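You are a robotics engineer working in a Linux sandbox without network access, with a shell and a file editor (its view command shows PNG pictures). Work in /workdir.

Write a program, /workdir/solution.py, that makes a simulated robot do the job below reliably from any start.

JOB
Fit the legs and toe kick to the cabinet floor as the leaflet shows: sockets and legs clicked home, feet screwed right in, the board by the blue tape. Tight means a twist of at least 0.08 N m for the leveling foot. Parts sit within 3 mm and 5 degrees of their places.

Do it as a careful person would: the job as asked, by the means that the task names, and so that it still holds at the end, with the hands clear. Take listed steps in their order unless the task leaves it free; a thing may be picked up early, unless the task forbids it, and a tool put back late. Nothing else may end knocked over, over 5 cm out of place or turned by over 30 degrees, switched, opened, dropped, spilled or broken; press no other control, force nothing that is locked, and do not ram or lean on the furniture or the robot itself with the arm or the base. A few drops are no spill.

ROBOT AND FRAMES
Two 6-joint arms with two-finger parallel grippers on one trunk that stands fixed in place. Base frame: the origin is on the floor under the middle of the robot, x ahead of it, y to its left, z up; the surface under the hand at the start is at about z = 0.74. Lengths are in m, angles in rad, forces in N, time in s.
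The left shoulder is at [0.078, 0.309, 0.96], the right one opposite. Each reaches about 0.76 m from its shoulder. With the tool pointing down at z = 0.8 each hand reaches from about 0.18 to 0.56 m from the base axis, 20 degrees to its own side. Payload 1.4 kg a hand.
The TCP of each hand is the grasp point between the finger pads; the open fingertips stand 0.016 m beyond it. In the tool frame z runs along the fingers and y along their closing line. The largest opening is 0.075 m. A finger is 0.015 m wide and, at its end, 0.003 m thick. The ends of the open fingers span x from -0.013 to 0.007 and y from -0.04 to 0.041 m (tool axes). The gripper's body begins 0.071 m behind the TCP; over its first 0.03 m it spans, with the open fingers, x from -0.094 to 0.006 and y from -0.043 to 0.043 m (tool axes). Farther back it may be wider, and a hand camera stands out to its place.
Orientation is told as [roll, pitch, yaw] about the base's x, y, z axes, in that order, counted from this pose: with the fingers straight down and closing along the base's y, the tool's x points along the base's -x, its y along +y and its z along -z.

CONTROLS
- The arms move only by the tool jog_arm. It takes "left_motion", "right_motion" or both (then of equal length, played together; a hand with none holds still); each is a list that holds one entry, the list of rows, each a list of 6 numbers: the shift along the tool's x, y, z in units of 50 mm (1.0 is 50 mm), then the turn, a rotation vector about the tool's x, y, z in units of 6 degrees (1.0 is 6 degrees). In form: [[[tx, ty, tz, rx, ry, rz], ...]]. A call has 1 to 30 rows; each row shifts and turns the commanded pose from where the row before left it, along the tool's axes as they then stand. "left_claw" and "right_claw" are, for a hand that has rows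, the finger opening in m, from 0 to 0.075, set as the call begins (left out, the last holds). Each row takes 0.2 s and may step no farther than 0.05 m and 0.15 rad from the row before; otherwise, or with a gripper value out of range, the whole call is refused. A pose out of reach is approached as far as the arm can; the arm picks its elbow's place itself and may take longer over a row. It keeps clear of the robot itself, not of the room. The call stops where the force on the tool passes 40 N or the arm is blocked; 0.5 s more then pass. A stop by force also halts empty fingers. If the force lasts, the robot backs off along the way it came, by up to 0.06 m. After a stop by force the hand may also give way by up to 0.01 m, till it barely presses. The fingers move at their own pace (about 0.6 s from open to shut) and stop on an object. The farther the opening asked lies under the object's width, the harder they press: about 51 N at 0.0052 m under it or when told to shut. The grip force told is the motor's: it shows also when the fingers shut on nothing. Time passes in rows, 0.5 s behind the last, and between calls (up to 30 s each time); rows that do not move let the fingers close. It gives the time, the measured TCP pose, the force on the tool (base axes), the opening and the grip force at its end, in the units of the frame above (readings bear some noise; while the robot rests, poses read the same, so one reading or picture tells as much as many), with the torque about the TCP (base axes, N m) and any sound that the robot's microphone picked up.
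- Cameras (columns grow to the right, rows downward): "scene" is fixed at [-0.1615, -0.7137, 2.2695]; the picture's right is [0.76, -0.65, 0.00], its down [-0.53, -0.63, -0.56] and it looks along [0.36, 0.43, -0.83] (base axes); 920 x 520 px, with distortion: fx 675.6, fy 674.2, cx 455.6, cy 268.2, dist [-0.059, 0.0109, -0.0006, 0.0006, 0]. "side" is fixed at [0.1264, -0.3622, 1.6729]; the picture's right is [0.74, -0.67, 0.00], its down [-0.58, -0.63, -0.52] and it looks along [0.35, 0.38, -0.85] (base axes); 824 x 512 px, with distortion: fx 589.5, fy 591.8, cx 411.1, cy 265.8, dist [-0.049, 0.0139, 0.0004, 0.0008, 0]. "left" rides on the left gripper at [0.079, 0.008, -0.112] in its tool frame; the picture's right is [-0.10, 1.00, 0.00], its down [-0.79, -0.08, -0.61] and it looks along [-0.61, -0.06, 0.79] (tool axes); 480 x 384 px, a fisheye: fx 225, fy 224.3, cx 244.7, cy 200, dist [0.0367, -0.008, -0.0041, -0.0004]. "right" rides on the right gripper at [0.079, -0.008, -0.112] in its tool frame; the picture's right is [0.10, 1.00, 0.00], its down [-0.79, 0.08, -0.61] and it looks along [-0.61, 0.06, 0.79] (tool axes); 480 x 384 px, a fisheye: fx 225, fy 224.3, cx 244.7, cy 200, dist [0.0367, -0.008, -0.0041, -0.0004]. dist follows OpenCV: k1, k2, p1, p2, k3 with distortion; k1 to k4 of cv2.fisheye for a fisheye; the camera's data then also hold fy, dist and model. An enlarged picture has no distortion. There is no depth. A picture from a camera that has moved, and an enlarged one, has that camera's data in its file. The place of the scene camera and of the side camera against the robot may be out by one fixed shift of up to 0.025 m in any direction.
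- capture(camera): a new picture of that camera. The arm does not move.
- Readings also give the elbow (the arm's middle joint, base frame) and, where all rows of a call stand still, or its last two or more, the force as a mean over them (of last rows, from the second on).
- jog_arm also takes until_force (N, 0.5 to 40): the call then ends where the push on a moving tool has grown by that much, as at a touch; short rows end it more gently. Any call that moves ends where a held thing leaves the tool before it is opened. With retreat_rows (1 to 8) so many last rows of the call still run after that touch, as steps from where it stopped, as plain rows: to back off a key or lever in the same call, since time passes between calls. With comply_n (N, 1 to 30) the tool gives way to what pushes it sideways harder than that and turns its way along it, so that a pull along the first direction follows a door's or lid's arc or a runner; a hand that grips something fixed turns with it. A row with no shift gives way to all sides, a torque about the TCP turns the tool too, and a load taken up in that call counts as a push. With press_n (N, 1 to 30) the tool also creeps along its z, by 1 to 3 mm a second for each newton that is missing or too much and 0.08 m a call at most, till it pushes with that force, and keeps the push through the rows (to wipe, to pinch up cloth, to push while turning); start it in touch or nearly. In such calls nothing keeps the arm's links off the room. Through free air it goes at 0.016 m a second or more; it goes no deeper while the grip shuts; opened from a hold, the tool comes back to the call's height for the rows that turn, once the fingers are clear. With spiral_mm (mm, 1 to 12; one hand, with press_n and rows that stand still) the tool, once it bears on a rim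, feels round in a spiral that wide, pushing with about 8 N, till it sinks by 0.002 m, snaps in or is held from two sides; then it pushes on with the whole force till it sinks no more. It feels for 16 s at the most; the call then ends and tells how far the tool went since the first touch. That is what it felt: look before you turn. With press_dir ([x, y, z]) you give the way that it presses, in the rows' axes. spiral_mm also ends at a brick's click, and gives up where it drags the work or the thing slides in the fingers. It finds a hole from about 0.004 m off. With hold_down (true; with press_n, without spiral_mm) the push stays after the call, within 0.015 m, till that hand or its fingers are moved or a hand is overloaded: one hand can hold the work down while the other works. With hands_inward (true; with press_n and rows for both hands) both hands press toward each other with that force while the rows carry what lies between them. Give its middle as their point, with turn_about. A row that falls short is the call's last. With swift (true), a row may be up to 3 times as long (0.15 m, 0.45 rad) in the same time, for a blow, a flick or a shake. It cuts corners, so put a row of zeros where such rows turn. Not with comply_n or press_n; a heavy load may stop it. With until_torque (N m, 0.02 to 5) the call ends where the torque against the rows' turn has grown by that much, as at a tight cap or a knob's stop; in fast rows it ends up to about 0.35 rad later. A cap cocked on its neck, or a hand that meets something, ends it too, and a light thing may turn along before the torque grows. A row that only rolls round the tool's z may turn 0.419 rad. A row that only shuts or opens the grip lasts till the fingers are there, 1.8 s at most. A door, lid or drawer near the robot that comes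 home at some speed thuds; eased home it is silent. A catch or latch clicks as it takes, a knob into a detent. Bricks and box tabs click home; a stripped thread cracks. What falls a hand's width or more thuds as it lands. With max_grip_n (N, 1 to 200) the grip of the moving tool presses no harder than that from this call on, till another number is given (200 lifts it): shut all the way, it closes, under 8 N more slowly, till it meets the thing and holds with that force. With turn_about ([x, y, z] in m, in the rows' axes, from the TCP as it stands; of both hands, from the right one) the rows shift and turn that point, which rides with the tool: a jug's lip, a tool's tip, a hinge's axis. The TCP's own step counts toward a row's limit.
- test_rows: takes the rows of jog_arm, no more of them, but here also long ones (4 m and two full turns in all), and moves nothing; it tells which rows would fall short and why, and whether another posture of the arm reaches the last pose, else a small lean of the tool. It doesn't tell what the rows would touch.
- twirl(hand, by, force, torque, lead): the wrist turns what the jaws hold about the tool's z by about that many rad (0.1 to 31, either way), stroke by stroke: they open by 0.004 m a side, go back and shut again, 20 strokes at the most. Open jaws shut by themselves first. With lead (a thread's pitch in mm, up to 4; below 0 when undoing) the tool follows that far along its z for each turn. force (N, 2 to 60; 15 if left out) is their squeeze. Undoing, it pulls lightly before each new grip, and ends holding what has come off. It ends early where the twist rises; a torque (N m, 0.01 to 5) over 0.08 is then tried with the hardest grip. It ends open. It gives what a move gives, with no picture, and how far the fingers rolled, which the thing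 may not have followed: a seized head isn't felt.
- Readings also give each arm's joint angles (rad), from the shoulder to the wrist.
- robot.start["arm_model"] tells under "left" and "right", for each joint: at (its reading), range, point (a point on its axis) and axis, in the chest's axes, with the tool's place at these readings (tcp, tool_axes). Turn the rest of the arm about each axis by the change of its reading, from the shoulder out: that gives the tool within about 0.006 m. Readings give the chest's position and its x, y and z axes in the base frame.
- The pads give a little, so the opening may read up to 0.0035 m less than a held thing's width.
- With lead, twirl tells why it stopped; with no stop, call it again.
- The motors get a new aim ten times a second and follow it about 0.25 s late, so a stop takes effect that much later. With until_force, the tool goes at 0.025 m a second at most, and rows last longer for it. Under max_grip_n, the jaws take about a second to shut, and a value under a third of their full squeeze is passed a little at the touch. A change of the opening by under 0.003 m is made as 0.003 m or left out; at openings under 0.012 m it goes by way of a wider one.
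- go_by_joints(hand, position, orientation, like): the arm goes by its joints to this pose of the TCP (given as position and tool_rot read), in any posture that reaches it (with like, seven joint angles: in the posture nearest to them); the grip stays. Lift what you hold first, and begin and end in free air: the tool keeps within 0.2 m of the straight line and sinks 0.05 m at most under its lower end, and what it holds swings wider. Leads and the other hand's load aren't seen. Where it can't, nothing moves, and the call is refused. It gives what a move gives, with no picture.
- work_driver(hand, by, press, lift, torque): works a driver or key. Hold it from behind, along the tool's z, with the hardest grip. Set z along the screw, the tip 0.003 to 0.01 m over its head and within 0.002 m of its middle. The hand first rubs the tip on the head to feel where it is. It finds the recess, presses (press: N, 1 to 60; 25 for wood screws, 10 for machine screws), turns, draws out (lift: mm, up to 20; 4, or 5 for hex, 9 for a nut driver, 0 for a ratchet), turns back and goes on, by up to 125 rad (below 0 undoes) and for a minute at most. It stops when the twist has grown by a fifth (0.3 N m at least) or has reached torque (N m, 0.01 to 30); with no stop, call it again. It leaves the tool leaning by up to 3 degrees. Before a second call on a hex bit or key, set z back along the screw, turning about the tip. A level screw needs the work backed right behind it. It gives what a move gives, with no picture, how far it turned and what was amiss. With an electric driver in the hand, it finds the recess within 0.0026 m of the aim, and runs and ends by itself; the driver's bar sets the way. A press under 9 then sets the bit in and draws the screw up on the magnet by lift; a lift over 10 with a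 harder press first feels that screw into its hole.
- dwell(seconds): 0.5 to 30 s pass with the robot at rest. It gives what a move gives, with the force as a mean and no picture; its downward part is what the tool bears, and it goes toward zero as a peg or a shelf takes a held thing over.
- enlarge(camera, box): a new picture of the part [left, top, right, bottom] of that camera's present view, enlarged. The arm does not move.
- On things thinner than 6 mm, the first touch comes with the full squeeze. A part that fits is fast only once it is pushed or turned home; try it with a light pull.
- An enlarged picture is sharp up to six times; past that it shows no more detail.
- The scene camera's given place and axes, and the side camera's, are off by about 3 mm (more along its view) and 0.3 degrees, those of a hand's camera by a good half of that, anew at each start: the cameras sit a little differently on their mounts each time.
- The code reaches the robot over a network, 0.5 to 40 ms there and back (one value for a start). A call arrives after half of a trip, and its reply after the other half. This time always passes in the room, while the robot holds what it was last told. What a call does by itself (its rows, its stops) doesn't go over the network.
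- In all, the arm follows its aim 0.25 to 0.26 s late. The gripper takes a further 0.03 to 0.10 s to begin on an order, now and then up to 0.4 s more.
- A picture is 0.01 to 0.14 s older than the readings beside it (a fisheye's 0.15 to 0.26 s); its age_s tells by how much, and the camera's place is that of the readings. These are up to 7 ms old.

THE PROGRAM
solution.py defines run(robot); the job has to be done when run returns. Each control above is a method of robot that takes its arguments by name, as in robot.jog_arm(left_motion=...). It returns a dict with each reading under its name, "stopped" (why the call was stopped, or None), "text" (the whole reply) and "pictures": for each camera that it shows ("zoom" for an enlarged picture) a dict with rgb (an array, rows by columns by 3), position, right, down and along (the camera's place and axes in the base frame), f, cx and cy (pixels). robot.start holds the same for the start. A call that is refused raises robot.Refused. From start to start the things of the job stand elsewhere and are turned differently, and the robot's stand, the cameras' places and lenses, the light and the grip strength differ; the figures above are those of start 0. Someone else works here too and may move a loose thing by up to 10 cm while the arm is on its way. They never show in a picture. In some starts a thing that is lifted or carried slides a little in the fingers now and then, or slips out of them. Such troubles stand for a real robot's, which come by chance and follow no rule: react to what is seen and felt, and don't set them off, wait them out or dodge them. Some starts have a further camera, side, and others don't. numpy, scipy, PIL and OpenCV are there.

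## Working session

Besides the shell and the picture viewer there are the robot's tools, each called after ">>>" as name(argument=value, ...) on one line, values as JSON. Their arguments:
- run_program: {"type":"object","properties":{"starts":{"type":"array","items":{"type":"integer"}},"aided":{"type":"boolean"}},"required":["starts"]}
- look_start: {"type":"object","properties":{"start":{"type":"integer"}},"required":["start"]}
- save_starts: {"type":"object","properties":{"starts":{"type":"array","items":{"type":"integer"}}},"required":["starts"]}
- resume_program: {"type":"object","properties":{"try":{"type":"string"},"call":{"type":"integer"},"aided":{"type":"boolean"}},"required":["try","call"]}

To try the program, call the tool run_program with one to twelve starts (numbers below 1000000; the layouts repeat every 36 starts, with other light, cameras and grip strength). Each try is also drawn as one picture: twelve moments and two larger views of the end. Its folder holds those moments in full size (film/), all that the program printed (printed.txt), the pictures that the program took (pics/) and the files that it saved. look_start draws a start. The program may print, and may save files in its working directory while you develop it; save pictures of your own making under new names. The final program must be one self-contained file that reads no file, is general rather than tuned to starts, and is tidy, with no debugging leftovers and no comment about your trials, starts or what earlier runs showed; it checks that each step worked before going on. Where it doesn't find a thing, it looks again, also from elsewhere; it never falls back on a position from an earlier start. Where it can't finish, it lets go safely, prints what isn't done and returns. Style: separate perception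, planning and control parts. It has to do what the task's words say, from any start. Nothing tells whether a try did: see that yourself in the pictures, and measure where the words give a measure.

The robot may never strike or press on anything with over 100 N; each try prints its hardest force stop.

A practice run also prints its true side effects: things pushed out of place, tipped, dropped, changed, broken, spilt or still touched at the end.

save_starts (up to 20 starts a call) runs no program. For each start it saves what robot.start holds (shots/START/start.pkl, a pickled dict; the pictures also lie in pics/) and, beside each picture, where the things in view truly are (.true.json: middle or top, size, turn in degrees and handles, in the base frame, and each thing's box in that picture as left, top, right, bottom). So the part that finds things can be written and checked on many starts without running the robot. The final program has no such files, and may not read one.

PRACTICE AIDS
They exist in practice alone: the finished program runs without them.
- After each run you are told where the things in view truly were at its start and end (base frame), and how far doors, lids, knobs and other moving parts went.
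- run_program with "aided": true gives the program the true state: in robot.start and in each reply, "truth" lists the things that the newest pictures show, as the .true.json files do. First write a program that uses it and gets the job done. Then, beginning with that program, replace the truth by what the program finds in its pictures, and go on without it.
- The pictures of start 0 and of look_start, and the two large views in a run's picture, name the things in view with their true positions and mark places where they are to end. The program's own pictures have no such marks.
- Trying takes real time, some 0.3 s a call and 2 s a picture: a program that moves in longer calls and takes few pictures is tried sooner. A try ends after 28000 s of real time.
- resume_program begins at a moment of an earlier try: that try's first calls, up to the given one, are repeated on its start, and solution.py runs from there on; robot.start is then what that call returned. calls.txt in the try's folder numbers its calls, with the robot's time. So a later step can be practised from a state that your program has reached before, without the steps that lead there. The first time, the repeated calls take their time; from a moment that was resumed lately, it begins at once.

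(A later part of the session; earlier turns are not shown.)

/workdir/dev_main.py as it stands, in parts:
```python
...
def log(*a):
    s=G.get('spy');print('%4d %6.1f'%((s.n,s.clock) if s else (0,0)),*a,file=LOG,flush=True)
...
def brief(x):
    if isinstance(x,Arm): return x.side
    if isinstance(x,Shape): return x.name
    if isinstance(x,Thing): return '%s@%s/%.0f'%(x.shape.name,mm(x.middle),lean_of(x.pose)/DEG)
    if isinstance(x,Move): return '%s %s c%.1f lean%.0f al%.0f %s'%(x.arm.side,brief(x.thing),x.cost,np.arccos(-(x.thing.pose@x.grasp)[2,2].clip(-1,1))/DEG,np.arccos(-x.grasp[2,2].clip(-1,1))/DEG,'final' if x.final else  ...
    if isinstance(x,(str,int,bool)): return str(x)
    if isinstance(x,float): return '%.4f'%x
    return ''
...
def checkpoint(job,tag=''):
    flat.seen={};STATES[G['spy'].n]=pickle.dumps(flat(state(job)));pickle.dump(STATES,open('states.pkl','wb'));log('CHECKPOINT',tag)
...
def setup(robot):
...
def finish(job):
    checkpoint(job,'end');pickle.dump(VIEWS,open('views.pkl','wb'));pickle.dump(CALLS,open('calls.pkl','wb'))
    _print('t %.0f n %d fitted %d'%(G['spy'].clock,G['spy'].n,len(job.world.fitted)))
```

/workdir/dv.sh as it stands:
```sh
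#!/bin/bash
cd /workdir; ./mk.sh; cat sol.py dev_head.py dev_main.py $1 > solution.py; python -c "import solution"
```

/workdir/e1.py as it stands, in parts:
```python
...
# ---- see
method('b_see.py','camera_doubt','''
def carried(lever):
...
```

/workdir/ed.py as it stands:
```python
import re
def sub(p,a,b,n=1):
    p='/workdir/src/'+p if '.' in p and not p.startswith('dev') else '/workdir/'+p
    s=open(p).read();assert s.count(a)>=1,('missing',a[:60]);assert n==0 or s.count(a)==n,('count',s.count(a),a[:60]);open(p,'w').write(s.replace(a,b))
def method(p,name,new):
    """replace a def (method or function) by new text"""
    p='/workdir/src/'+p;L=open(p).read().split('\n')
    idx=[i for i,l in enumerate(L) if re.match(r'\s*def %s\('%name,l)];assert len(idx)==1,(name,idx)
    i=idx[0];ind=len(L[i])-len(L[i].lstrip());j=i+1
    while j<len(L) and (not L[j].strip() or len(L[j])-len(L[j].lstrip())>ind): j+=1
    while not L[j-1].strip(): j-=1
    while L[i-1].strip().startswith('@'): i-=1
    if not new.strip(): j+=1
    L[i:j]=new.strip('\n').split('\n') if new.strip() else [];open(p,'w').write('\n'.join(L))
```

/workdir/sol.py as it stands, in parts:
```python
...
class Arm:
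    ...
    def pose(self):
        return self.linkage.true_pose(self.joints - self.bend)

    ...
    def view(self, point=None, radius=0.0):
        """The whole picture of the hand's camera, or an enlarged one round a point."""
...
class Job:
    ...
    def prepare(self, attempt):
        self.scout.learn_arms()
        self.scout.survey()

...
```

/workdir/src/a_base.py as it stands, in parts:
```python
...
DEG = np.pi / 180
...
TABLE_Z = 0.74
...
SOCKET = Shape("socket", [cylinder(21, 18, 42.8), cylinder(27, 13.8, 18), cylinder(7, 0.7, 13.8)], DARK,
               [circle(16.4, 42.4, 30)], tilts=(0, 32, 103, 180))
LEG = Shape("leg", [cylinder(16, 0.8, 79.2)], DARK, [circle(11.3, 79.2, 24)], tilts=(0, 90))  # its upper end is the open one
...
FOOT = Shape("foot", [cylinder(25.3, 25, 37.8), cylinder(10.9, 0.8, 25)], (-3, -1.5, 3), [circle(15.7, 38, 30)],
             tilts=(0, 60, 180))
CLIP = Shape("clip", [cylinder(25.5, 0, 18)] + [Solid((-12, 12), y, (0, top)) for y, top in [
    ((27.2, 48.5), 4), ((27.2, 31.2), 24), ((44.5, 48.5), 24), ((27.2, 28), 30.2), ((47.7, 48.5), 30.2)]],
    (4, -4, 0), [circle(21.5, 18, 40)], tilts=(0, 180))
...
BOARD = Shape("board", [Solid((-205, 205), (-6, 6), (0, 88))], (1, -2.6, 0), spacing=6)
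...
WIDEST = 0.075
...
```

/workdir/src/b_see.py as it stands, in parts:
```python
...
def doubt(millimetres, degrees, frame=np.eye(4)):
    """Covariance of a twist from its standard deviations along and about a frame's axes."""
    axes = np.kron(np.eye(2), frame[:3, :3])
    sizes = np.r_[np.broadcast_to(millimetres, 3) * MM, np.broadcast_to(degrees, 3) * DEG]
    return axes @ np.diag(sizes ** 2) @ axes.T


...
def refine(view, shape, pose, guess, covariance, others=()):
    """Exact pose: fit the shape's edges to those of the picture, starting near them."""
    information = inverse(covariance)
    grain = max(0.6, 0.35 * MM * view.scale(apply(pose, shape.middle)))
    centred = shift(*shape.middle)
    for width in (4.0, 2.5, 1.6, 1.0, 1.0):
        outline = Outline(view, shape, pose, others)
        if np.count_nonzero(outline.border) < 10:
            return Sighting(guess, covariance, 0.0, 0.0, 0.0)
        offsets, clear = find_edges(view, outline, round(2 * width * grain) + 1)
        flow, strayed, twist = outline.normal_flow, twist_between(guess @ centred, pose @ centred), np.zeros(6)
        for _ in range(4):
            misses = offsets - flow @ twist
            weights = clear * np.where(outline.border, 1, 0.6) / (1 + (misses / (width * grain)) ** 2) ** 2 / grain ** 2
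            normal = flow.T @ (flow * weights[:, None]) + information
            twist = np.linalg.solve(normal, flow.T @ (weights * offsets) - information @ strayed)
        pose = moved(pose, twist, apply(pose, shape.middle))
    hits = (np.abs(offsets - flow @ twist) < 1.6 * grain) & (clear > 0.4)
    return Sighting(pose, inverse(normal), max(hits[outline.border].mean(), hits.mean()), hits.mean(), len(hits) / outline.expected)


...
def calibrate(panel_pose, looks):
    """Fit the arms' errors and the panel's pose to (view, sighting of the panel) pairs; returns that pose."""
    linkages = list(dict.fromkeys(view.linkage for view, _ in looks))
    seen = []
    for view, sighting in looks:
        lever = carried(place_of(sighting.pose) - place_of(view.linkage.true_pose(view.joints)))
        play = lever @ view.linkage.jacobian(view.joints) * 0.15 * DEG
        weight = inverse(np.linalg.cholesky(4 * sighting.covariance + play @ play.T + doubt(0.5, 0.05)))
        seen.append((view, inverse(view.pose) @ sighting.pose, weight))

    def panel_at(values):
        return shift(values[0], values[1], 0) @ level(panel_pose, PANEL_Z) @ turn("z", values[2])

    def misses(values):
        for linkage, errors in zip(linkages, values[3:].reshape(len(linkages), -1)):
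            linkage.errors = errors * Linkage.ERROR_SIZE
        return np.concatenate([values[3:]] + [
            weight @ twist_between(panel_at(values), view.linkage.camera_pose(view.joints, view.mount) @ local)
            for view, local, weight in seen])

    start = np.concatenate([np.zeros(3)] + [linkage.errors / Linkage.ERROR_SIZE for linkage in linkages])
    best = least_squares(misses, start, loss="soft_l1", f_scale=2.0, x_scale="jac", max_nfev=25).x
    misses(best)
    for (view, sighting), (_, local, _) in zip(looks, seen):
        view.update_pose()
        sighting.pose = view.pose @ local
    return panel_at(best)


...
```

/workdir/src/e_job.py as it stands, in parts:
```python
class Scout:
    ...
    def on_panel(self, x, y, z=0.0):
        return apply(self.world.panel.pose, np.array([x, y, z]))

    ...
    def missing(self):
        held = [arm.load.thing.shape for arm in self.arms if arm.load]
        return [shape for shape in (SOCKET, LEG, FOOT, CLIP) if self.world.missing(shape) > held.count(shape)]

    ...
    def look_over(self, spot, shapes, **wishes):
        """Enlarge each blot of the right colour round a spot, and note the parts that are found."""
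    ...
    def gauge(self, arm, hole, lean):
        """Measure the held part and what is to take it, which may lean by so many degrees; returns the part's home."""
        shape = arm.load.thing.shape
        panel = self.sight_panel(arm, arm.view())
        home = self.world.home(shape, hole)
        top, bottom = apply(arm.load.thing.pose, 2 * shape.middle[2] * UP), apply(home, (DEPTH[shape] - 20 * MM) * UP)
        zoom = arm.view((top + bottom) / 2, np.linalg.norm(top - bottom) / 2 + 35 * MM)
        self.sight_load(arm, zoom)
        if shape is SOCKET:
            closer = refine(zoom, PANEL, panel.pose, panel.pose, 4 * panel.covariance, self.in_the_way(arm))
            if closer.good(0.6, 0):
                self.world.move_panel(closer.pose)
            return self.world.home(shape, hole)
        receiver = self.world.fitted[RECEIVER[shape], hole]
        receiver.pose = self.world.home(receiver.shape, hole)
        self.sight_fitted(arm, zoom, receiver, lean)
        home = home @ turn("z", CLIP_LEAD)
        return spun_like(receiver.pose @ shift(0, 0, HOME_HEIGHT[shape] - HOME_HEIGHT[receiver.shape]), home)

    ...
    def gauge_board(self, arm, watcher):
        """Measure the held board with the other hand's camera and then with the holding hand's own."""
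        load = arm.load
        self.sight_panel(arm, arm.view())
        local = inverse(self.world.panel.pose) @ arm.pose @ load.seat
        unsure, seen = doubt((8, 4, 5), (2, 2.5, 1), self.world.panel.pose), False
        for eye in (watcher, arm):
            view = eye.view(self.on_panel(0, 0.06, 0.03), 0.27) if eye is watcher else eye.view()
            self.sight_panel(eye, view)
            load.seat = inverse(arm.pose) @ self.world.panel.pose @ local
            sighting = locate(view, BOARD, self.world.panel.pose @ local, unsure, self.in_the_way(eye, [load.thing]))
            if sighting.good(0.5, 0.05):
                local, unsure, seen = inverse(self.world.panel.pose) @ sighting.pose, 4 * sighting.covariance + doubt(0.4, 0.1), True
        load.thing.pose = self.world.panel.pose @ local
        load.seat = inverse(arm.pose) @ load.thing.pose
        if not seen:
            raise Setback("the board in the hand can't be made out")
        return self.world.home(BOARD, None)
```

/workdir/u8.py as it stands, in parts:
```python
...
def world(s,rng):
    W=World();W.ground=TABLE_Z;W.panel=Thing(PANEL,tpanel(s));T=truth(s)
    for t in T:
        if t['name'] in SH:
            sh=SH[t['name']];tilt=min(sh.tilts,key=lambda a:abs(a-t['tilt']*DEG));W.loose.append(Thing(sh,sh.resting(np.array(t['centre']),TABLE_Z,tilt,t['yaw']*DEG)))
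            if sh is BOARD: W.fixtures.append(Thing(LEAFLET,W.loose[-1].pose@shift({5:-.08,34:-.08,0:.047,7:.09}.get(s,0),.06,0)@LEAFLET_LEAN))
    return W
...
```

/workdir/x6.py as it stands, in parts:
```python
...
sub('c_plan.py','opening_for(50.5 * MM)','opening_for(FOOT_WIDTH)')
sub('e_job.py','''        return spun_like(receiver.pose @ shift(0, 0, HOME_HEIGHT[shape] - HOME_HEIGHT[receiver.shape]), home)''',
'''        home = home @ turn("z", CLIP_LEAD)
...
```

```bash
cd /workdir; cp -r src src_bak3; python - <<'E'
from ed import *
sub('b_see.py','''            weights = clear * np.where(outline.border, 1, 0.6) / (1 + (misses / (width * grain)) ** 2) ** 2 / grain ** 2
''','''            weights = trust * clear * np.where(outline.border, 1, 0.6) / (1 + (misses / (width * grain)) ** 2) ** 2
''')
sub('b_see.py','''        flow, strayed, twist = outline.normal_flow,''','''        trust = 1 / (1 + clear.sum() / (40 if shape.flat else 12)) / grain ** 2  # neighbouring points err alike
        flow, strayed, twist = outline.normal_flow,''')
sub('b_see.py','cholesky(4 * sighting.covariance + play','cholesky(sighting.covariance + play')
sub('e_job.py','4 * panel.covariance','panel.covariance')
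sub('e_job.py','4 * sighting.covariance + doubt(0.4, 0.1)','sighting.covariance + doubt(0.4, 0.1)')
E
cat > dev_s.py <<'E'
REC=[]
_identify=identify
def identify(view,shapes,spot,support,others):
    t=_identify(view,shapes,spot,support,others)
    REC.append(dict(pic=G['spy'].npic,side='left' if view.linkage.sense<0 else 'right',errors=view.linkage.errors.copy(),mount=view.mount,width=WIDEST,shapes=[s.name for s in shapes],spot=spot,support=support,others=[(o.shape.name,o.pose.copy()) for o in others],found=t and (t.shape.name,t.pose.copy())))
    return t
@guarded
def run(robot):
    job=setup(robot)
    try:
        G['verbose']=1
        job.prepare(0)
        for t in job.world.loose: log(brief(t),t.ends_known)
        checkpoint(job,'survey')
        sc=job.scout;sc.missing=lambda:[SOCKET,LEG,FOOT,CLIP]
        job.world.loose=[t for t in job.world.loose if t.shape is BOARD];job.world.ground=TABLE_Z+.09
        for (x,y),_ in sc.PART_SPOTS:
            sc.look_over(sc.on_panel(x*1.15,y),sc.missing(),bearing=job.planner.random.uniform(-.8,.8),slant=35*DEG)
    finally:
        pickle.dump(REC,open('rec.pkl','wb'));finish(job)
E
./dv.sh dev_s.py
```

```text
(no output)
```

>>> run_program(starts=[25,37,38,42,44,46,47,51,53,57,63,64])

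```text
start 25: the program ran to its end; ended at 171 s after 164 calls; force stops 0; side effects: none; picture: runs/030_start25/film.png
truly, at the start (base frame, m): cabinet floor middle [0.343, 0.208, 0.749], turned -89.0 degrees; toe kick clip middle [0.293, -0.177, 0.755], turned -7.0 degrees; toe kick clip middle [0.423, -0.229, 0.755], turned 13.0 degrees; toe kick board middle [0.518, 0.22, 0.784], turned -90.0 degrees; leg socket middle [0.223, 0.488, 0.763], turned -90.0 degrees; cabinet leg middle [0.223, 0.569, 0.756], turned 154.0 degrees; leveling foot middle [0.206, -0.201, 0.759], turned 23.0 degrees; leg socket middle [0.308, 0.488, 0.763], turned -90.0 degrees; cabinet leg middle [0.308, 0.593, 0.78], turned -60.0 degrees; leveling foot middle [0.539, -0.126, 0.759], turned 10.0 degrees; leg socket middle [0.393, 0.488, 0.763], turned -90.0 degrees; cabinet leg middle [0.369, 0.613, 0.756], turned -84.0 degrees; leveling foot middle [0.392, -0.048, 0.759], turned -90.0 degrees; leg socket middle [0.478, 0.488, 0.763], turned -90.0 degrees; cabinet leg middle [0.549, 0.563, 0.756], turned -28.0 degrees; leveling foot middle [0.477, -0.048, 0.759], turned -90.0 degrees
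truly, at the end (base frame, m): cabinet floor middle [0.343, 0.208, 0.749], turned -89.0 degrees; toe kick clip middle [0.293, -0.177, 0.755], turned -7.0 degrees; toe kick clip middle [0.423, -0.229, 0.755], turned 13.0 degrees; toe kick board middle [0.518, 0.22, 0.784], turned -90.0 degrees; leg socket middle [0.223, 0.488, 0.763], turned -90.0 degrees; cabinet leg middle [0.223, 0.569, 0.756], turned 154.0 degrees; leveling foot middle [0.206, -0.201, 0.759], turned 23.0 degrees; leg socket middle [0.308, 0.488, 0.763], turned -90.0 degrees; cabinet leg middle [0.308, 0.593, 0.78], turned -60.0 degrees; leveling foot middle [0.539, -0.126, 0.759], turned 10.0 degrees; leg socket middle [0.393, 0.488, 0.763], turned -90.0 degrees; cabinet leg middle [0.369, 0.613, 0.756], turned -84.0 degrees; leveling foot middle [0.392, -0.048, 0.759], turned -90.0 degrees; leg socket middle [0.478, 0.488, 0.763], turned -90.0 degrees; cabinet leg middle [0.549, 0.563, 0.756], turned -28.0 degrees; leveling foot middle [0.477, -0.048, 0.759], turned -90.0 degrees
t 169 n 164 fitted 0

start 37: the program ran to its end; ended at 22 s after 12 calls; force stops 0; side effects: none; picture: runs/030_start37/film.png
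truly, at the start (base frame, m): cabinet floor middle [0.369, 0.237, 0.749], turned -89.0 degrees; toe kick clip middle [0.267, -0.13, 0.755], turned 165.0 degrees; toe kick clip middle [0.398, -0.156, 0.755], turned -74.0 degrees; toe kick board middle [0.568, 0.22, 0.784], turned -90.0 degrees; leg socket middle [0.272, 0.488, 0.763], turned -90.0 degrees; cabinet leg middle [0.241, 0.551, 0.756], turned -175.0 degrees; leveling foot middle [0.301, -0.224, 0.759], turned -151.0 degrees; leg socket middle [0.358, 0.488, 0.763], turned -90.0 degrees; cabinet leg middle [0.336, 0.586, 0.756], turned 44.0 degrees; leveling foot middle [0.357, -0.048, 0.759], turned -90.0 degrees; leg socket middle [0.443, 0.488, 0.763], turned -90.0 degrees; cabinet leg middle [0.467, 0.577, 0.756], turned 71.0 degrees; leveling foot middle [0.553, -0.149, 0.759], turned 47.0 degrees; leg socket middle [0.528, 0.488, 0.763], turned -90.0 degrees; cabinet leg middle [0.541, 0.564, 0.756], turned 70.0 degrees; leveling foot middle [0.577, -0.04, 0.759], turned 72.0 degrees
truly, at the end (base frame, m): cabinet floor middle [0.369, 0.237, 0.749], turned -89.0 degrees; toe kick clip middle [0.267, -0.13, 0.755], turned 165.0 degrees; toe kick clip middle [0.398, -0.156, 0.755], turned -74.0 degrees; toe kick board middle [0.568, 0.22, 0.784], turned -90.0 degrees; leg socket middle [0.272, 0.488, 0.763], turned -90.0 degrees; cabinet leg middle [0.241, 0.551, 0.756], turned -175.0 degrees; leveling foot middle [0.301, -0.224, 0.759], turned -151.0 degrees; leg socket middle [0.358, 0.488, 0.763], turned -90.0 degrees; cabinet leg middle [0.336, 0.586, 0.756], turned 44.0 degrees; leveling foot middle [0.357, -0.048, 0.759], turned -90.0 degrees; leg socket middle [0.443, 0.488, 0.763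], turned -90.0 degrees; cabinet leg middle [0.467, 0.577, 0.756], turned 71.0 degrees; leveling foot middle [0.553, -0.149, 0.759], turned 47.0 degrees; leg socket middle [0.528, 0.488, 0.763], turned -90.0 degrees; cabinet leg middle [0.541, 0.564, 0.756], turned 70.0 degrees; leveling foot middle [0.577, -0.04, 0.759], turned 72.0 degrees
t 22 n 12 fitted 0
CRASH Setback('the left arm did not get through (None)') [('learn_arms', 1491), ('look_at', 1451), ('go', 1443), ('travel', 1322)]

start 38: the program ran to its end; ended at 154 s after 152 calls; force stops 0; side effects: none; picture: runs/030_start38/film.png
truly, at the start (base frame, m): cabinet floor middle [0.366, 0.084, 0.749], turned -88.0 degrees; toe kick clip middle [0.372, -0.318, 0.755], turned 117.0 degrees; toe kick clip middle [0.483, -0.379, 0.755], turned 157.0 degrees; toe kick board middle [0.568, 0.07, 0.784], turned -90.0 degrees; leg socket middle [0.273, 0.338, 0.763], turned -90.0 degrees; cabinet leg middle [0.214, 0.429, 0.756], turned 1.0 degrees; leveling foot middle [0.272, -0.198, 0.759], turned -90.0 degrees; leg socket middle [0.358, 0.338, 0.763], turned -90.0 degrees; cabinet leg middle [0.312, 0.421, 0.756], turned 147.0 degrees; leveling foot middle [0.259, -0.276, 0.759], turned -47.0 degrees; leg socket middle [0.443, 0.338, 0.763], turned -90.0 degrees; cabinet leg middle [0.403, 0.443, 0.756], turned 104.0 degrees; leveling foot middle [0.45, -0.234, 0.759], turned -4.0 degrees; leg socket middle [0.525, 0.383, 0.761], turned 20.0 degrees; cabinet leg middle [0.601, 0.454, 0.756], turned -143.0 degrees; leveling foot middle [0.556, -0.236, 0.759], turned -127.0 degrees
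truly, at the end (base frame, m): cabinet floor middle [0.366, 0.084, 0.749], turned -88.0 degrees; toe kick clip middle [0.372, -0.318, 0.755], turned 117.0 degrees; toe kick clip middle [0.483, -0.379, 0.755], turned 157.0 degrees; toe kick board middle [0.568, 0.07, 0.784], turned -90.0 degrees; leg socket middle [0.273, 0.338, 0.763], turned -90.0 degrees; cabinet leg middle [0.214, 0.429, 0.756], turned 1.0 degrees; leveling foot middle [0.272, -0.198, 0.759], turned -90.0 degrees; leg socket middle [0.358, 0.338, 0.763], turned -90.0 degrees; cabinet leg middle [0.312, 0.421, 0.756], turned 147.0 degrees; leveling foot middle [0.259, -0.276, 0.759], turned -47.0 degrees; leg socket middle [0.443, 0.338, 0.763], turned -90.0 degrees; cabinet leg middle [0.403, 0.443, 0.756], turned 104.0 degrees; leveling foot middle [0.45, -0.234, 0.759], turned -4.0 degrees; leg socket middle [0.525, 0.383, 0.761], turned 20.0 degrees; cabinet leg middle [0.601, 0.454, 0.756], turned -143.0 degrees; leveling foot middle [0.556, -0.236, 0.759], turned -127.0 degrees
t 146 n 152 fitted 0

start 42: the program ran to its end; ended at 171 s after 181 calls; force stops 0; side effects: none; picture: runs/030_start42/film.png
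truly, at the start (base frame, m): cabinet floor middle [0.335, 0.173, 0.749], turned -87.0 degrees; toe kick clip middle [0.323, -0.191, 0.755], turned -93.0 degrees; toe kick clip middle [0.427, -0.274, 0.755], turned 26.0 degrees; toe kick board middle [0.518, 0.17, 0.784], turned -90.0 degrees; leg socket middle [0.222, 0.438, 0.763], turned -90.0 degrees; cabinet leg middle [0.201, 0.578, 0.756], turned -41.0 degrees; leveling foot middle [0.187, -0.132, 0.759], turned -32.0 degrees; leg socket middle [0.308, 0.438, 0.763], turned -90.0 degrees; cabinet leg middle [0.305, 0.586, 0.756], turned -180.0 degrees; leveling foot middle [0.297, -0.304, 0.759], turned 153.0 degrees; leg socket middle [0.393, 0.438, 0.763], turned -90.0 degrees; cabinet leg middle [0.355, 0.518, 0.756], turned -107.0 degrees; leveling foot middle [0.427, -0.179, 0.759], turned 147.0 degrees; leg socket middle [0.5, 0.485, 0.762], turned -173.0 degrees; cabinet leg middle [0.492, 0.556, 0.756], turned 177.0 degrees; leveling foot middle [0.52, -0.206, 0.759], turned -6.0 degrees
truly, at the end (base frame, m): cabinet floor middle [0.335, 0.173, 0.749], turned -87.0 degrees; toe kick clip middle [0.323, -0.191, 0.755], turned -93.0 degrees; toe kick clip middle [0.427, -0.274, 0.755], turned 26.0 degrees; toe kick board middle [0.518, 0.17, 0.784], turned -90.0 degrees; leg socket middle [0.222, 0.438, 0.763], turned -90.0 degrees; cabinet leg middle [0.201, 0.578, 0.756], turned -41.0 degrees; leveling foot middle [0.187, -0.132, 0.759], turned -32.0 degrees; leg socket middle [0.308, 0.438, 0.763], turned -90.0 degrees; cabinet leg middle [0.305, 0.586, 0.756], turned -180.0 degrees; leveling foot middle [0.297, -0.304, 0.759], turned 153.0 degrees; leg socket middle [0.393, 0.438, 0.763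], turned -90.0 degrees; cabinet leg middle [0.355, 0.518, 0.756], turned -107.0 degrees; leveling foot middle [0.427, -0.179, 0.759], turned 147.0 degrees; leg socket middle [0.5, 0.485, 0.762], turned -173.0 degrees; cabinet leg middle [0.492, 0.556, 0.756], turned 177.0 degrees; leveling foot middle [0.52, -0.206, 0.759], turned -6.0 degrees
t 166 n 181 fitted 0

start 44: the program ran to its end; ended at 154 s after 137 calls; force stops 0; side effects: none; picture: runs/030_start44/film.png
truly, at the start (base frame, m): cabinet floor middle [0.425, 0.168, 0.749], turned -97.0 degrees; toe kick clip middle [0.392, -0.262, 0.755], turned -126.0 degrees; toe kick clip middle [0.559, -0.307, 0.755], turned 81.0 degrees; toe kick board middle [0.618, 0.17, 0.784], turned -90.0 degrees; leg socket middle [0.323, 0.438, 0.763], turned -90.0 degrees; cabinet leg middle [0.305, 0.574, 0.756], turned 128.0 degrees; leveling foot middle [0.293, -0.222, 0.759], turned -36.0 degrees; leg socket middle [0.408, 0.438, 0.763], turned -90.0 degrees; cabinet leg middle [0.426, 0.518, 0.756], turned -166.0 degrees; leveling foot middle [0.407, -0.098, 0.759], turned -90.0 degrees; leg socket middle [0.493, 0.438, 0.763], turned -90.0 degrees; cabinet leg middle [0.558, 0.57, 0.756], turned -161.0 degrees; leveling foot middle [0.322, -0.099, 0.759], turned 82.0 degrees; leg socket middle [0.578, 0.438, 0.763], turned -90.0 degrees; cabinet leg middle [0.625, 0.5, 0.78], turned -103.0 degrees; leveling foot middle [0.614, -0.119, 0.759], turned 150.0 degrees
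truly, at the end (base frame, m): cabinet floor middle [0.425, 0.168, 0.749], turned -97.0 degrees; toe kick clip middle [0.392, -0.262, 0.755], turned -126.0 degrees; toe kick clip middle [0.559, -0.307, 0.755], turned 81.0 degrees; toe kick board middle [0.618, 0.17, 0.784], turned -90.0 degrees; leg socket middle [0.323, 0.438, 0.763], turned -90.0 degrees; cabinet leg middle [0.305, 0.574, 0.756], turned 128.0 degrees; leveling foot middle [0.293, -0.222, 0.759], turned -36.0 degrees; leg socket middle [0.408, 0.438, 0.763], turned -90.0 degrees; cabinet leg middle [0.426, 0.518, 0.756], turned -166.0 degrees; leveling foot middle [0.407, -0.098, 0.759], turned -90.0 degrees; leg socket middle [0.493, 0.438, 0.763], turned -90.0 degrees; cabinet leg middle [0.558, 0.57, 0.756], turned -161.0 degrees; leveling foot middle [0.322, -0.099, 0.759], turned 82.0 degrees; leg socket middle [0.578, 0.438, 0.763], turned -90.0 degrees; cabinet leg middle [0.625, 0.5, 0.78], turned -103.0 degrees; leveling foot middle [0.614, -0.119, 0.759], turned 150.0 degrees
t 146 n 137 fitted 0

start 46: the program ran to its end; ended at 154 s after 152 calls; force stops 0; side effects: none; picture: runs/030_start46/film.png
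truly, at the start (base frame, m): cabinet floor middle [0.479, 0.01, 0.749], turned -94.0 degrees; toe kick clip middle [0.37, -0.42, 0.755], turned 125.0 degrees; toe kick clip middle [0.63, -0.323, 0.755], turned -83.0 degrees; toe kick board middle [0.668, 0.02, 0.784], turned -90.0 degrees; leg socket middle [0.372, 0.288, 0.763], turned -90.0 degrees; cabinet leg middle [0.385, 0.361, 0.756], turned -176.0 degrees; leveling foot middle [0.495, -0.326, 0.759], turned -34.0 degrees; leg socket middle [0.458, 0.288, 0.763], turned -90.0 degrees; cabinet leg middle [0.463, 0.35, 0.78], turned -84.0 degrees; leveling foot middle [0.458, -0.248, 0.759], turned -90.0 degrees; leg socket middle [0.543, 0.288, 0.763], turned -90.0 degrees; cabinet leg middle [0.549, 0.392, 0.756], turned -39.0 degrees; leveling foot middle [0.727, -0.411, 0.759], turned 170.0 degrees; leg socket middle [0.628, 0.288, 0.763], turned -90.0 degrees; cabinet leg middle [0.647, 0.373, 0.78], turned -96.0 degrees; leveling foot middle [0.471, -0.42, 0.759], turned 48.0 degrees
truly, at the end (base frame, m): cabinet floor middle [0.479, 0.01, 0.749], turned -94.0 degrees; toe kick clip middle [0.37, -0.42, 0.755], turned 125.0 degrees; toe kick clip middle [0.63, -0.323, 0.755], turned -83.0 degrees; toe kick board middle [0.668, 0.02, 0.784], turned -90.0 degrees; leg socket middle [0.372, 0.288, 0.763], turned -90.0 degrees; cabinet leg middle [0.385, 0.361, 0.756], turned -176.0 degrees; leveling foot middle [0.495, -0.326, 0.759], turned -34.0 degrees; leg socket middle [0.458, 0.288, 0.763], turned -90.0 degrees; cabinet leg middle [0.463, 0.35, 0.78], turned -84.0 degrees; leveling foot middle [0.458, -0.248, 0.759], turned -90.0 degrees; leg socket middle [0.543, 0.288, 0.763], turned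 -90.0 degrees; cabinet leg middle [0.549, 0.392, 0.756], turned -39.0 degrees; leveling foot middle [0.727, -0.411, 0.759], turned 170.0 degrees; leg socket middle [0.628, 0.288, 0.763], turned -90.0 degrees; cabinet leg middle [0.647, 0.373, 0.78], turned -96.0 degrees; leveling foot middle [0.471, -0.42, 0.759], turned 48.0 degrees
t 147 n 152 fitted 0

start 47: the program ran to its end; ended at 164 s after 151 calls; force stops 0; side effects: none; picture: runs/030_start47/film.png
truly, at the start (base frame, m): cabinet floor middle [0.38, 0.276, 0.749], turned -89.0 degrees; toe kick clip middle [0.33, -0.102, 0.755], turned -80.0 degrees; toe kick clip middle [0.447, -0.115, 0.755], turned -105.0 degrees; toe kick board middle [0.567, 0.281, 0.784], turned -90.0 degrees; leg socket middle [0.272, 0.538, 0.763], turned -90.0 degrees; cabinet leg middle [0.249, 0.644, 0.756], turned -5.0 degrees; leveling foot middle [0.445, -0.206, 0.759], turned -47.0 degrees; leg socket middle [0.358, 0.538, 0.763], turned -90.0 degrees; cabinet leg middle [0.367, 0.622, 0.756], turned 22.0 degrees; leveling foot middle [0.638, 0.022, 0.759], turned -5.0 degrees; leg socket middle [0.443, 0.538, 0.763], turned -90.0 degrees; cabinet leg middle [0.479, 0.603, 0.756], turned 115.0 degrees; leveling foot middle [0.229, -0.004, 0.759], turned 121.0 degrees; leg socket middle [0.528, 0.538, 0.763], turned -90.0 degrees; cabinet leg middle [0.597, 0.616, 0.756], turned -76.0 degrees; leveling foot middle [0.61, -0.121, 0.759], turned -61.0 degrees
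truly, at the end (base frame, m): cabinet floor middle [0.38, 0.276, 0.749], turned -89.0 degrees; toe kick clip middle [0.33, -0.102, 0.755], turned -80.0 degrees; toe kick clip middle [0.447, -0.115, 0.755], turned -105.0 degrees; toe kick board middle [0.567, 0.281, 0.784], turned -90.0 degrees; leg socket middle [0.272, 0.538, 0.763], turned -90.0 degrees; cabinet leg middle [0.249, 0.644, 0.756], turned -5.0 degrees; leveling foot middle [0.445, -0.206, 0.759], turned -47.0 degrees; leg socket middle [0.358, 0.538, 0.763], turned -90.0 degrees; cabinet leg middle [0.367, 0.622, 0.756], turned 22.0 degrees; leveling foot middle [0.638, 0.022, 0.759], turned -5.0 degrees; leg socket middle [0.443, 0.538, 0.763], turned -90.0 degrees; cabinet leg middle [0.479, 0.603, 0.756], turned 115.0 degrees; leveling foot middle [0.229, -0.004, 0.759], turned 121.0 degrees; leg socket middle [0.528, 0.538, 0.763], turned -90.0 degrees; cabinet leg middle [0.597, 0.616, 0.756], turned -76.0 degrees; leveling foot middle [0.61, -0.121, 0.759], turned -61.0 degrees
t 158 n 151 fitted 0

start 51: the program ran to its end; ended at 168 s after 168 calls; force stops 0; side effects: none; picture: runs/030_start51/film.png
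truly, at the start (base frame, m): cabinet floor middle [0.496, 0.189, 0.749], turned -91.0 degrees; toe kick clip middle [0.454, -0.182, 0.755], turned 163.0 degrees; toe kick clip middle [0.458, -0.296, 0.755], turned -93.0 degrees; toe kick board middle [0.668, 0.17, 0.784], turned -90.0 degrees; leg socket middle [0.373, 0.438, 0.763], turned -90.0 degrees; cabinet leg middle [0.369, 0.509, 0.756], turned 4.0 degrees; leveling foot middle [0.364, -0.132, 0.759], turned 102.0 degrees; leg socket middle [0.458, 0.438, 0.763], turned -90.0 degrees; cabinet leg middle [0.497, 0.501, 0.78], turned -112.0 degrees; leveling foot middle [0.457, -0.098, 0.759], turned -90.0 degrees; leg socket middle [0.543, 0.438, 0.763], turned -90.0 degrees; cabinet leg middle [0.648, 0.503, 0.756], turned 170.0 degrees; leveling foot middle [0.571, -0.172, 0.759], turned 90.0 degrees; leg socket middle [0.628, 0.438, 0.763], turned -90.0 degrees; cabinet leg middle [0.566, 0.515, 0.756], turned -76.0 degrees; leveling foot middle [0.646, -0.242, 0.759], turned -113.0 degrees
truly, at the end (base frame, m): cabinet floor middle [0.496, 0.189, 0.749], turned -91.0 degrees; toe kick clip middle [0.454, -0.182, 0.755], turned 163.0 degrees; toe kick clip middle [0.458, -0.296, 0.755], turned -93.0 degrees; toe kick board middle [0.668, 0.17, 0.784], turned -90.0 degrees; leg socket middle [0.373, 0.438, 0.763], turned -90.0 degrees; cabinet leg middle [0.369, 0.509, 0.756], turned 4.0 degrees; leveling foot middle [0.364, -0.132, 0.759], turned 102.0 degrees; leg socket middle [0.458, 0.438, 0.763], turned -90.0 degrees; cabinet leg middle [0.497, 0.501, 0.78], turned -112.0 degrees; leveling foot middle [0.457, -0.098, 0.759], turned -90.0 degrees; leg socket middle [0.543, 0.438, 0.763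], turned -90.0 degrees; cabinet leg middle [0.648, 0.503, 0.756], turned 170.0 degrees; leveling foot middle [0.571, -0.172, 0.759], turned 90.0 degrees; leg socket middle [0.628, 0.438, 0.763], turned -90.0 degrees; cabinet leg middle [0.566, 0.515, 0.756], turned -76.0 degrees; leveling foot middle [0.646, -0.242, 0.759], turned -113.0 degrees
t 159 n 168 fitted 0

start 53: the program ran to its end; ended at 61 s after 24 calls; force stops 0; side effects: none; picture: runs/030_start53/film.png
truly, at the start (base frame, m): cabinet floor middle [0.223, 0.473, 0.749], turned -43.0 degrees; toe kick clip middle [0.444, 0.18, 0.755], turned 179.0 degrees; toe kick clip middle [0.526, 0.253, 0.755], turned 176.0 degrees; toe kick board middle [0.352, 0.593, 0.784], turned -45.0 degrees; leg socket middle [-0.09, 0.557, 0.762], turned 44.0 degrees; cabinet leg middle [-0.107, 0.65, 0.756], turned -121.0 degrees; leveling foot middle [0.333, 0.194, 0.759], turned -45.0 degrees; leg socket middle [0.014, 0.633, 0.763], turned -45.0 degrees; cabinet leg middle [-0.023, 0.707, 0.756], turned -23.0 degrees; leveling foot middle [0.64, 0.212, 0.759], turned -119.0 degrees; leg socket middle [0.074, 0.693, 0.763], turned -45.0 degrees; cabinet leg middle [0.011, 0.772, 0.756], turned -94.0 degrees; leveling foot middle [0.415, 0.084, 0.759], turned -137.0 degrees; leg socket middle [0.134, 0.753, 0.763], turned -45.0 degrees; cabinet leg middle [0.101, 0.845, 0.756], turned -79.0 degrees; leveling foot middle [0.647, 0.456, 0.759], turned -67.0 degrees
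truly, at the end (base frame, m): cabinet floor middle [0.223, 0.473, 0.749], turned -43.0 degrees; toe kick clip middle [0.444, 0.18, 0.755], turned 179.0 degrees; toe kick clip middle [0.526, 0.253, 0.755], turned 176.0 degrees; toe kick board middle [0.352, 0.593, 0.784], turned -45.0 degrees; leg socket middle [-0.09, 0.557, 0.762], turned 44.0 degrees; cabinet leg middle [-0.107, 0.65, 0.756], turned -121.0 degrees; leveling foot middle [0.333, 0.194, 0.759], turned -45.0 degrees; leg socket middle [0.014, 0.633, 0.763], turned -45.0 degrees; cabinet leg middle [-0.023, 0.707, 0.756], turned -23.0 degrees; leveling foot middle [0.64, 0.212, 0.759], turned -119.0 degrees; leg socket middle [0.074, 0.693, 0.763], turned -45.0 degrees; cabinet leg middle [0.011, 0.772, 0.756], turned -94.0 degrees; leveling foot middle [0.415, 0.084, 0.759], turned -137.0 degrees; leg socket middle [0.134, 0.753, 0.763], turned -45.0 degrees; cabinet leg middle [0.101, 0.845, 0.756], turned -79.0 degrees; leveling foot middle [0.647, 0.456, 0.759], turned -67.0 degrees
t 61 n 24 fitted 0
CRASH Setback('the left arm did not get through (None)') [('learn_arms', 1491), ('look_at', 1451), ('go', 1443), ('travel', 1322)]

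start 57: the program ran to its end; ended at 204 s after 255 calls; force stops 0; side effects: none; picture: runs/030_start57/film.png
truly, at the start (base frame, m): cabinet floor middle [0.474, 0.074, 0.749], turned -94.0 degrees; toe kick clip middle [0.539, -0.381, 0.755], turned 81.0 degrees; toe kick clip middle [0.761, -0.188, 0.755], turned 15.0 degrees; toe kick board middle [0.668, 0.07, 0.784], turned -90.0 degrees; leg socket middle [0.372, 0.391, 0.762], turned 47.0 degrees; cabinet leg middle [0.391, 0.466, 0.756], turned -110.0 degrees; leveling foot middle [0.372, -0.198, 0.759], turned -90.0 degrees; leg socket middle [0.458, 0.338, 0.763], turned -90.0 degrees; cabinet leg middle [0.453, 0.401, 0.78], turned -93.0 degrees; leveling foot middle [0.457, -0.198, 0.759], turned -90.0 degrees; leg socket middle [0.538, 0.379, 0.761], turned 66.0 degrees; cabinet leg middle [0.486, 0.468, 0.756], turned 16.0 degrees; leveling foot middle [0.385, -0.279, 0.759], turned -120.0 degrees; leg socket middle [0.628, 0.338, 0.763], turned -90.0 degrees; cabinet leg middle [0.625, 0.441, 0.756], turned -10.0 degrees; leveling foot middle [0.574, -0.233, 0.759], turned -171.0 degrees
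truly, at the end (base frame, m): cabinet floor middle [0.474, 0.074, 0.749], turned -94.0 degrees; toe kick clip middle [0.539, -0.381, 0.755], turned 81.0 degrees; toe kick clip middle [0.761, -0.188, 0.755], turned 15.0 degrees; toe kick board middle [0.668, 0.07, 0.784], turned -90.0 degrees; leg socket middle [0.372, 0.391, 0.762], turned 47.0 degrees; cabinet leg middle [0.391, 0.466, 0.756], turned -110.0 degrees; leveling foot middle [0.372, -0.198, 0.759], turned -90.0 degrees; leg socket middle [0.458, 0.338, 0.763], turned -90.0 degrees; cabinet leg middle [0.453, 0.401, 0.78], turned -93.0 degrees; leveling foot middle [0.457, -0.198, 0.759], turned -90.0 degrees; leg socket middle [0.538, 0.379, 0.761], turned 66.0 degrees; cabinet leg middle [0.486, 0.468, 0.756], turned 16.0 degrees; leveling foot middle [0.385, -0.279, 0.759], turned -120.0 degrees; leg socket middle [0.628, 0.338, 0.763], turned -90.0 degrees; cabinet leg middle [0.625, 0.441, 0.756], turned -10.0 degrees; leveling foot middle [0.574, -0.233, 0.759], turned -171.0 degrees
t 204 n 255 fitted 0

start 63: the program ran to its end; ended at 151 s after 139 calls; force stops 0; side effects: none; picture: runs/030_start63/film.png
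truly, at the start (base frame, m): cabinet floor middle [0.493, 0.021, 0.749], turned -89.0 degrees; toe kick clip middle [0.456, -0.447, 0.755], turned -106.0 degrees; toe kick clip middle [0.449, -0.358, 0.755], turned 101.0 degrees; toe kick board middle [0.695, 0.01, 0.784], turned -90.0 degrees; leg socket middle [0.373, 0.288, 0.763], turned -90.0 degrees; cabinet leg middle [0.344, 0.384, 0.756], turned 38.0 degrees; leveling foot middle [0.372, -0.248, 0.759], turned -90.0 degrees; leg socket middle [0.458, 0.288, 0.763], turned -90.0 degrees; cabinet leg middle [0.421, 0.391, 0.756], turned 37.0 degrees; leveling foot middle [0.667, -0.246, 0.759], turned 55.0 degrees; leg socket middle [0.549, 0.329, 0.761], turned 94.0 degrees; cabinet leg middle [0.513, 0.399, 0.756], turned 63.0 degrees; leveling foot middle [0.588, -0.385, 0.759], turned 59.0 degrees; leg socket middle [0.628, 0.288, 0.763], turned -90.0 degrees; cabinet leg middle [0.749, 0.336, 0.756], turned 176.0 degrees; leveling foot middle [0.346, -0.349, 0.759], turned 135.0 degrees
truly, at the end (base frame, m): cabinet floor middle [0.493, 0.021, 0.749], turned -89.0 degrees; toe kick clip middle [0.456, -0.447, 0.755], turned -106.0 degrees; toe kick clip middle [0.449, -0.358, 0.755], turned 101.0 degrees; toe kick board middle [0.695, 0.01, 0.784], turned -90.0 degrees; leg socket middle [0.373, 0.288, 0.763], turned -90.0 degrees; cabinet leg middle [0.344, 0.384, 0.756], turned 38.0 degrees; leveling foot middle [0.372, -0.248, 0.759], turned -90.0 degrees; leg socket middle [0.458, 0.288, 0.763], turned -90.0 degrees; cabinet leg middle [0.421, 0.391, 0.756], turned 37.0 degrees; leveling foot middle [0.667, -0.246, 0.759], turned 55.0 degrees; leg socket middle [0.549, 0.329, 0.761],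 turned 94.0 degrees; cabinet leg middle [0.513, 0.399, 0.756], turned 63.0 degrees; leveling foot middle [0.588, -0.385, 0.759], turned 59.0 degrees; leg socket middle [0.628, 0.288, 0.763], turned -90.0 degrees; cabinet leg middle [0.749, 0.336, 0.756], turned 176.0 degrees; leveling foot middle [0.346, -0.349, 0.759], turned 135.0 degrees
t 143 n 139 fitted 0

start 64: the program ran to its end; ended at 193 s after 199 calls; force stops 0; side effects: none; picture: runs/030_start64/film.png
truly, at the start (base frame, m): cabinet floor middle [0.483, 0.116, 0.749], turned -89.0 degrees; toe kick clip middle [0.775, -0.149, 0.755], turned -93.0 degrees; toe kick clip middle [0.739, -0.233, 0.755], turned -72.0 degrees; toe kick board middle [0.668, 0.12, 0.784], turned -90.0 degrees; leg socket middle [0.366, 0.426, 0.762], turned 25.0 degrees; cabinet leg middle [0.435, 0.524, 0.756], turned -6.0 degrees; leveling foot middle [0.363, -0.341, 0.759], turned 161.0 degrees; leg socket middle [0.458, 0.388, 0.763], turned -90.0 degrees; cabinet leg middle [0.521, 0.493, 0.78], turned -105.0 degrees; leveling foot middle [0.372, -0.147, 0.759], turned -26.0 degrees; leg socket middle [0.543, 0.388, 0.763], turned -90.0 degrees; cabinet leg middle [0.654, 0.468, 0.756], turned -106.0 degrees; leveling foot middle [0.522, -0.196, 0.759], turned 57.0 degrees; leg socket middle [0.628, 0.388, 0.763], turned -90.0 degrees; cabinet leg middle [0.726, 0.464, 0.756], turned -34.0 degrees; leveling foot middle [0.479, -0.282, 0.759], turned 62.0 degrees
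truly, at the end (base frame, m): cabinet floor middle [0.483, 0.116, 0.749], turned -89.0 degrees; toe kick clip middle [0.775, -0.149, 0.755], turned -93.0 degrees; toe kick clip middle [0.739, -0.233, 0.755], turned -72.0 degrees; toe kick board middle [0.668, 0.12, 0.784], turned -90.0 degrees; leg socket middle [0.366, 0.426, 0.762], turned 25.0 degrees; cabinet leg middle [0.435, 0.524, 0.756], turned -6.0 degrees; leveling foot middle [0.363, -0.341, 0.759], turned 161.0 degrees; leg socket middle [0.458, 0.388, 0.763], turned -90.0 degrees; cabinet leg middle [0.521, 0.493, 0.78], turned -105.0 degrees; leveling foot middle [0.372, -0.147, 0.759], turned -26.0 degrees; leg socket middle [0.543, 0.388, 0.763], turned -90.0 degrees; cabinet leg middle [0.654, 0.468, 0.756], turned -106.0 degrees; leveling foot middle [0.522, -0.196, 0.759], turned 57.0 degrees; leg socket middle [0.628, 0.388, 0.763], turned -90.0 degrees; cabinet leg middle [0.726, 0.464, 0.756], turned -34.0 degrees; leveling foot middle [0.479, -0.282, 0.759], turned 62.0 degrees
t 188 n 199 fitted 0
```

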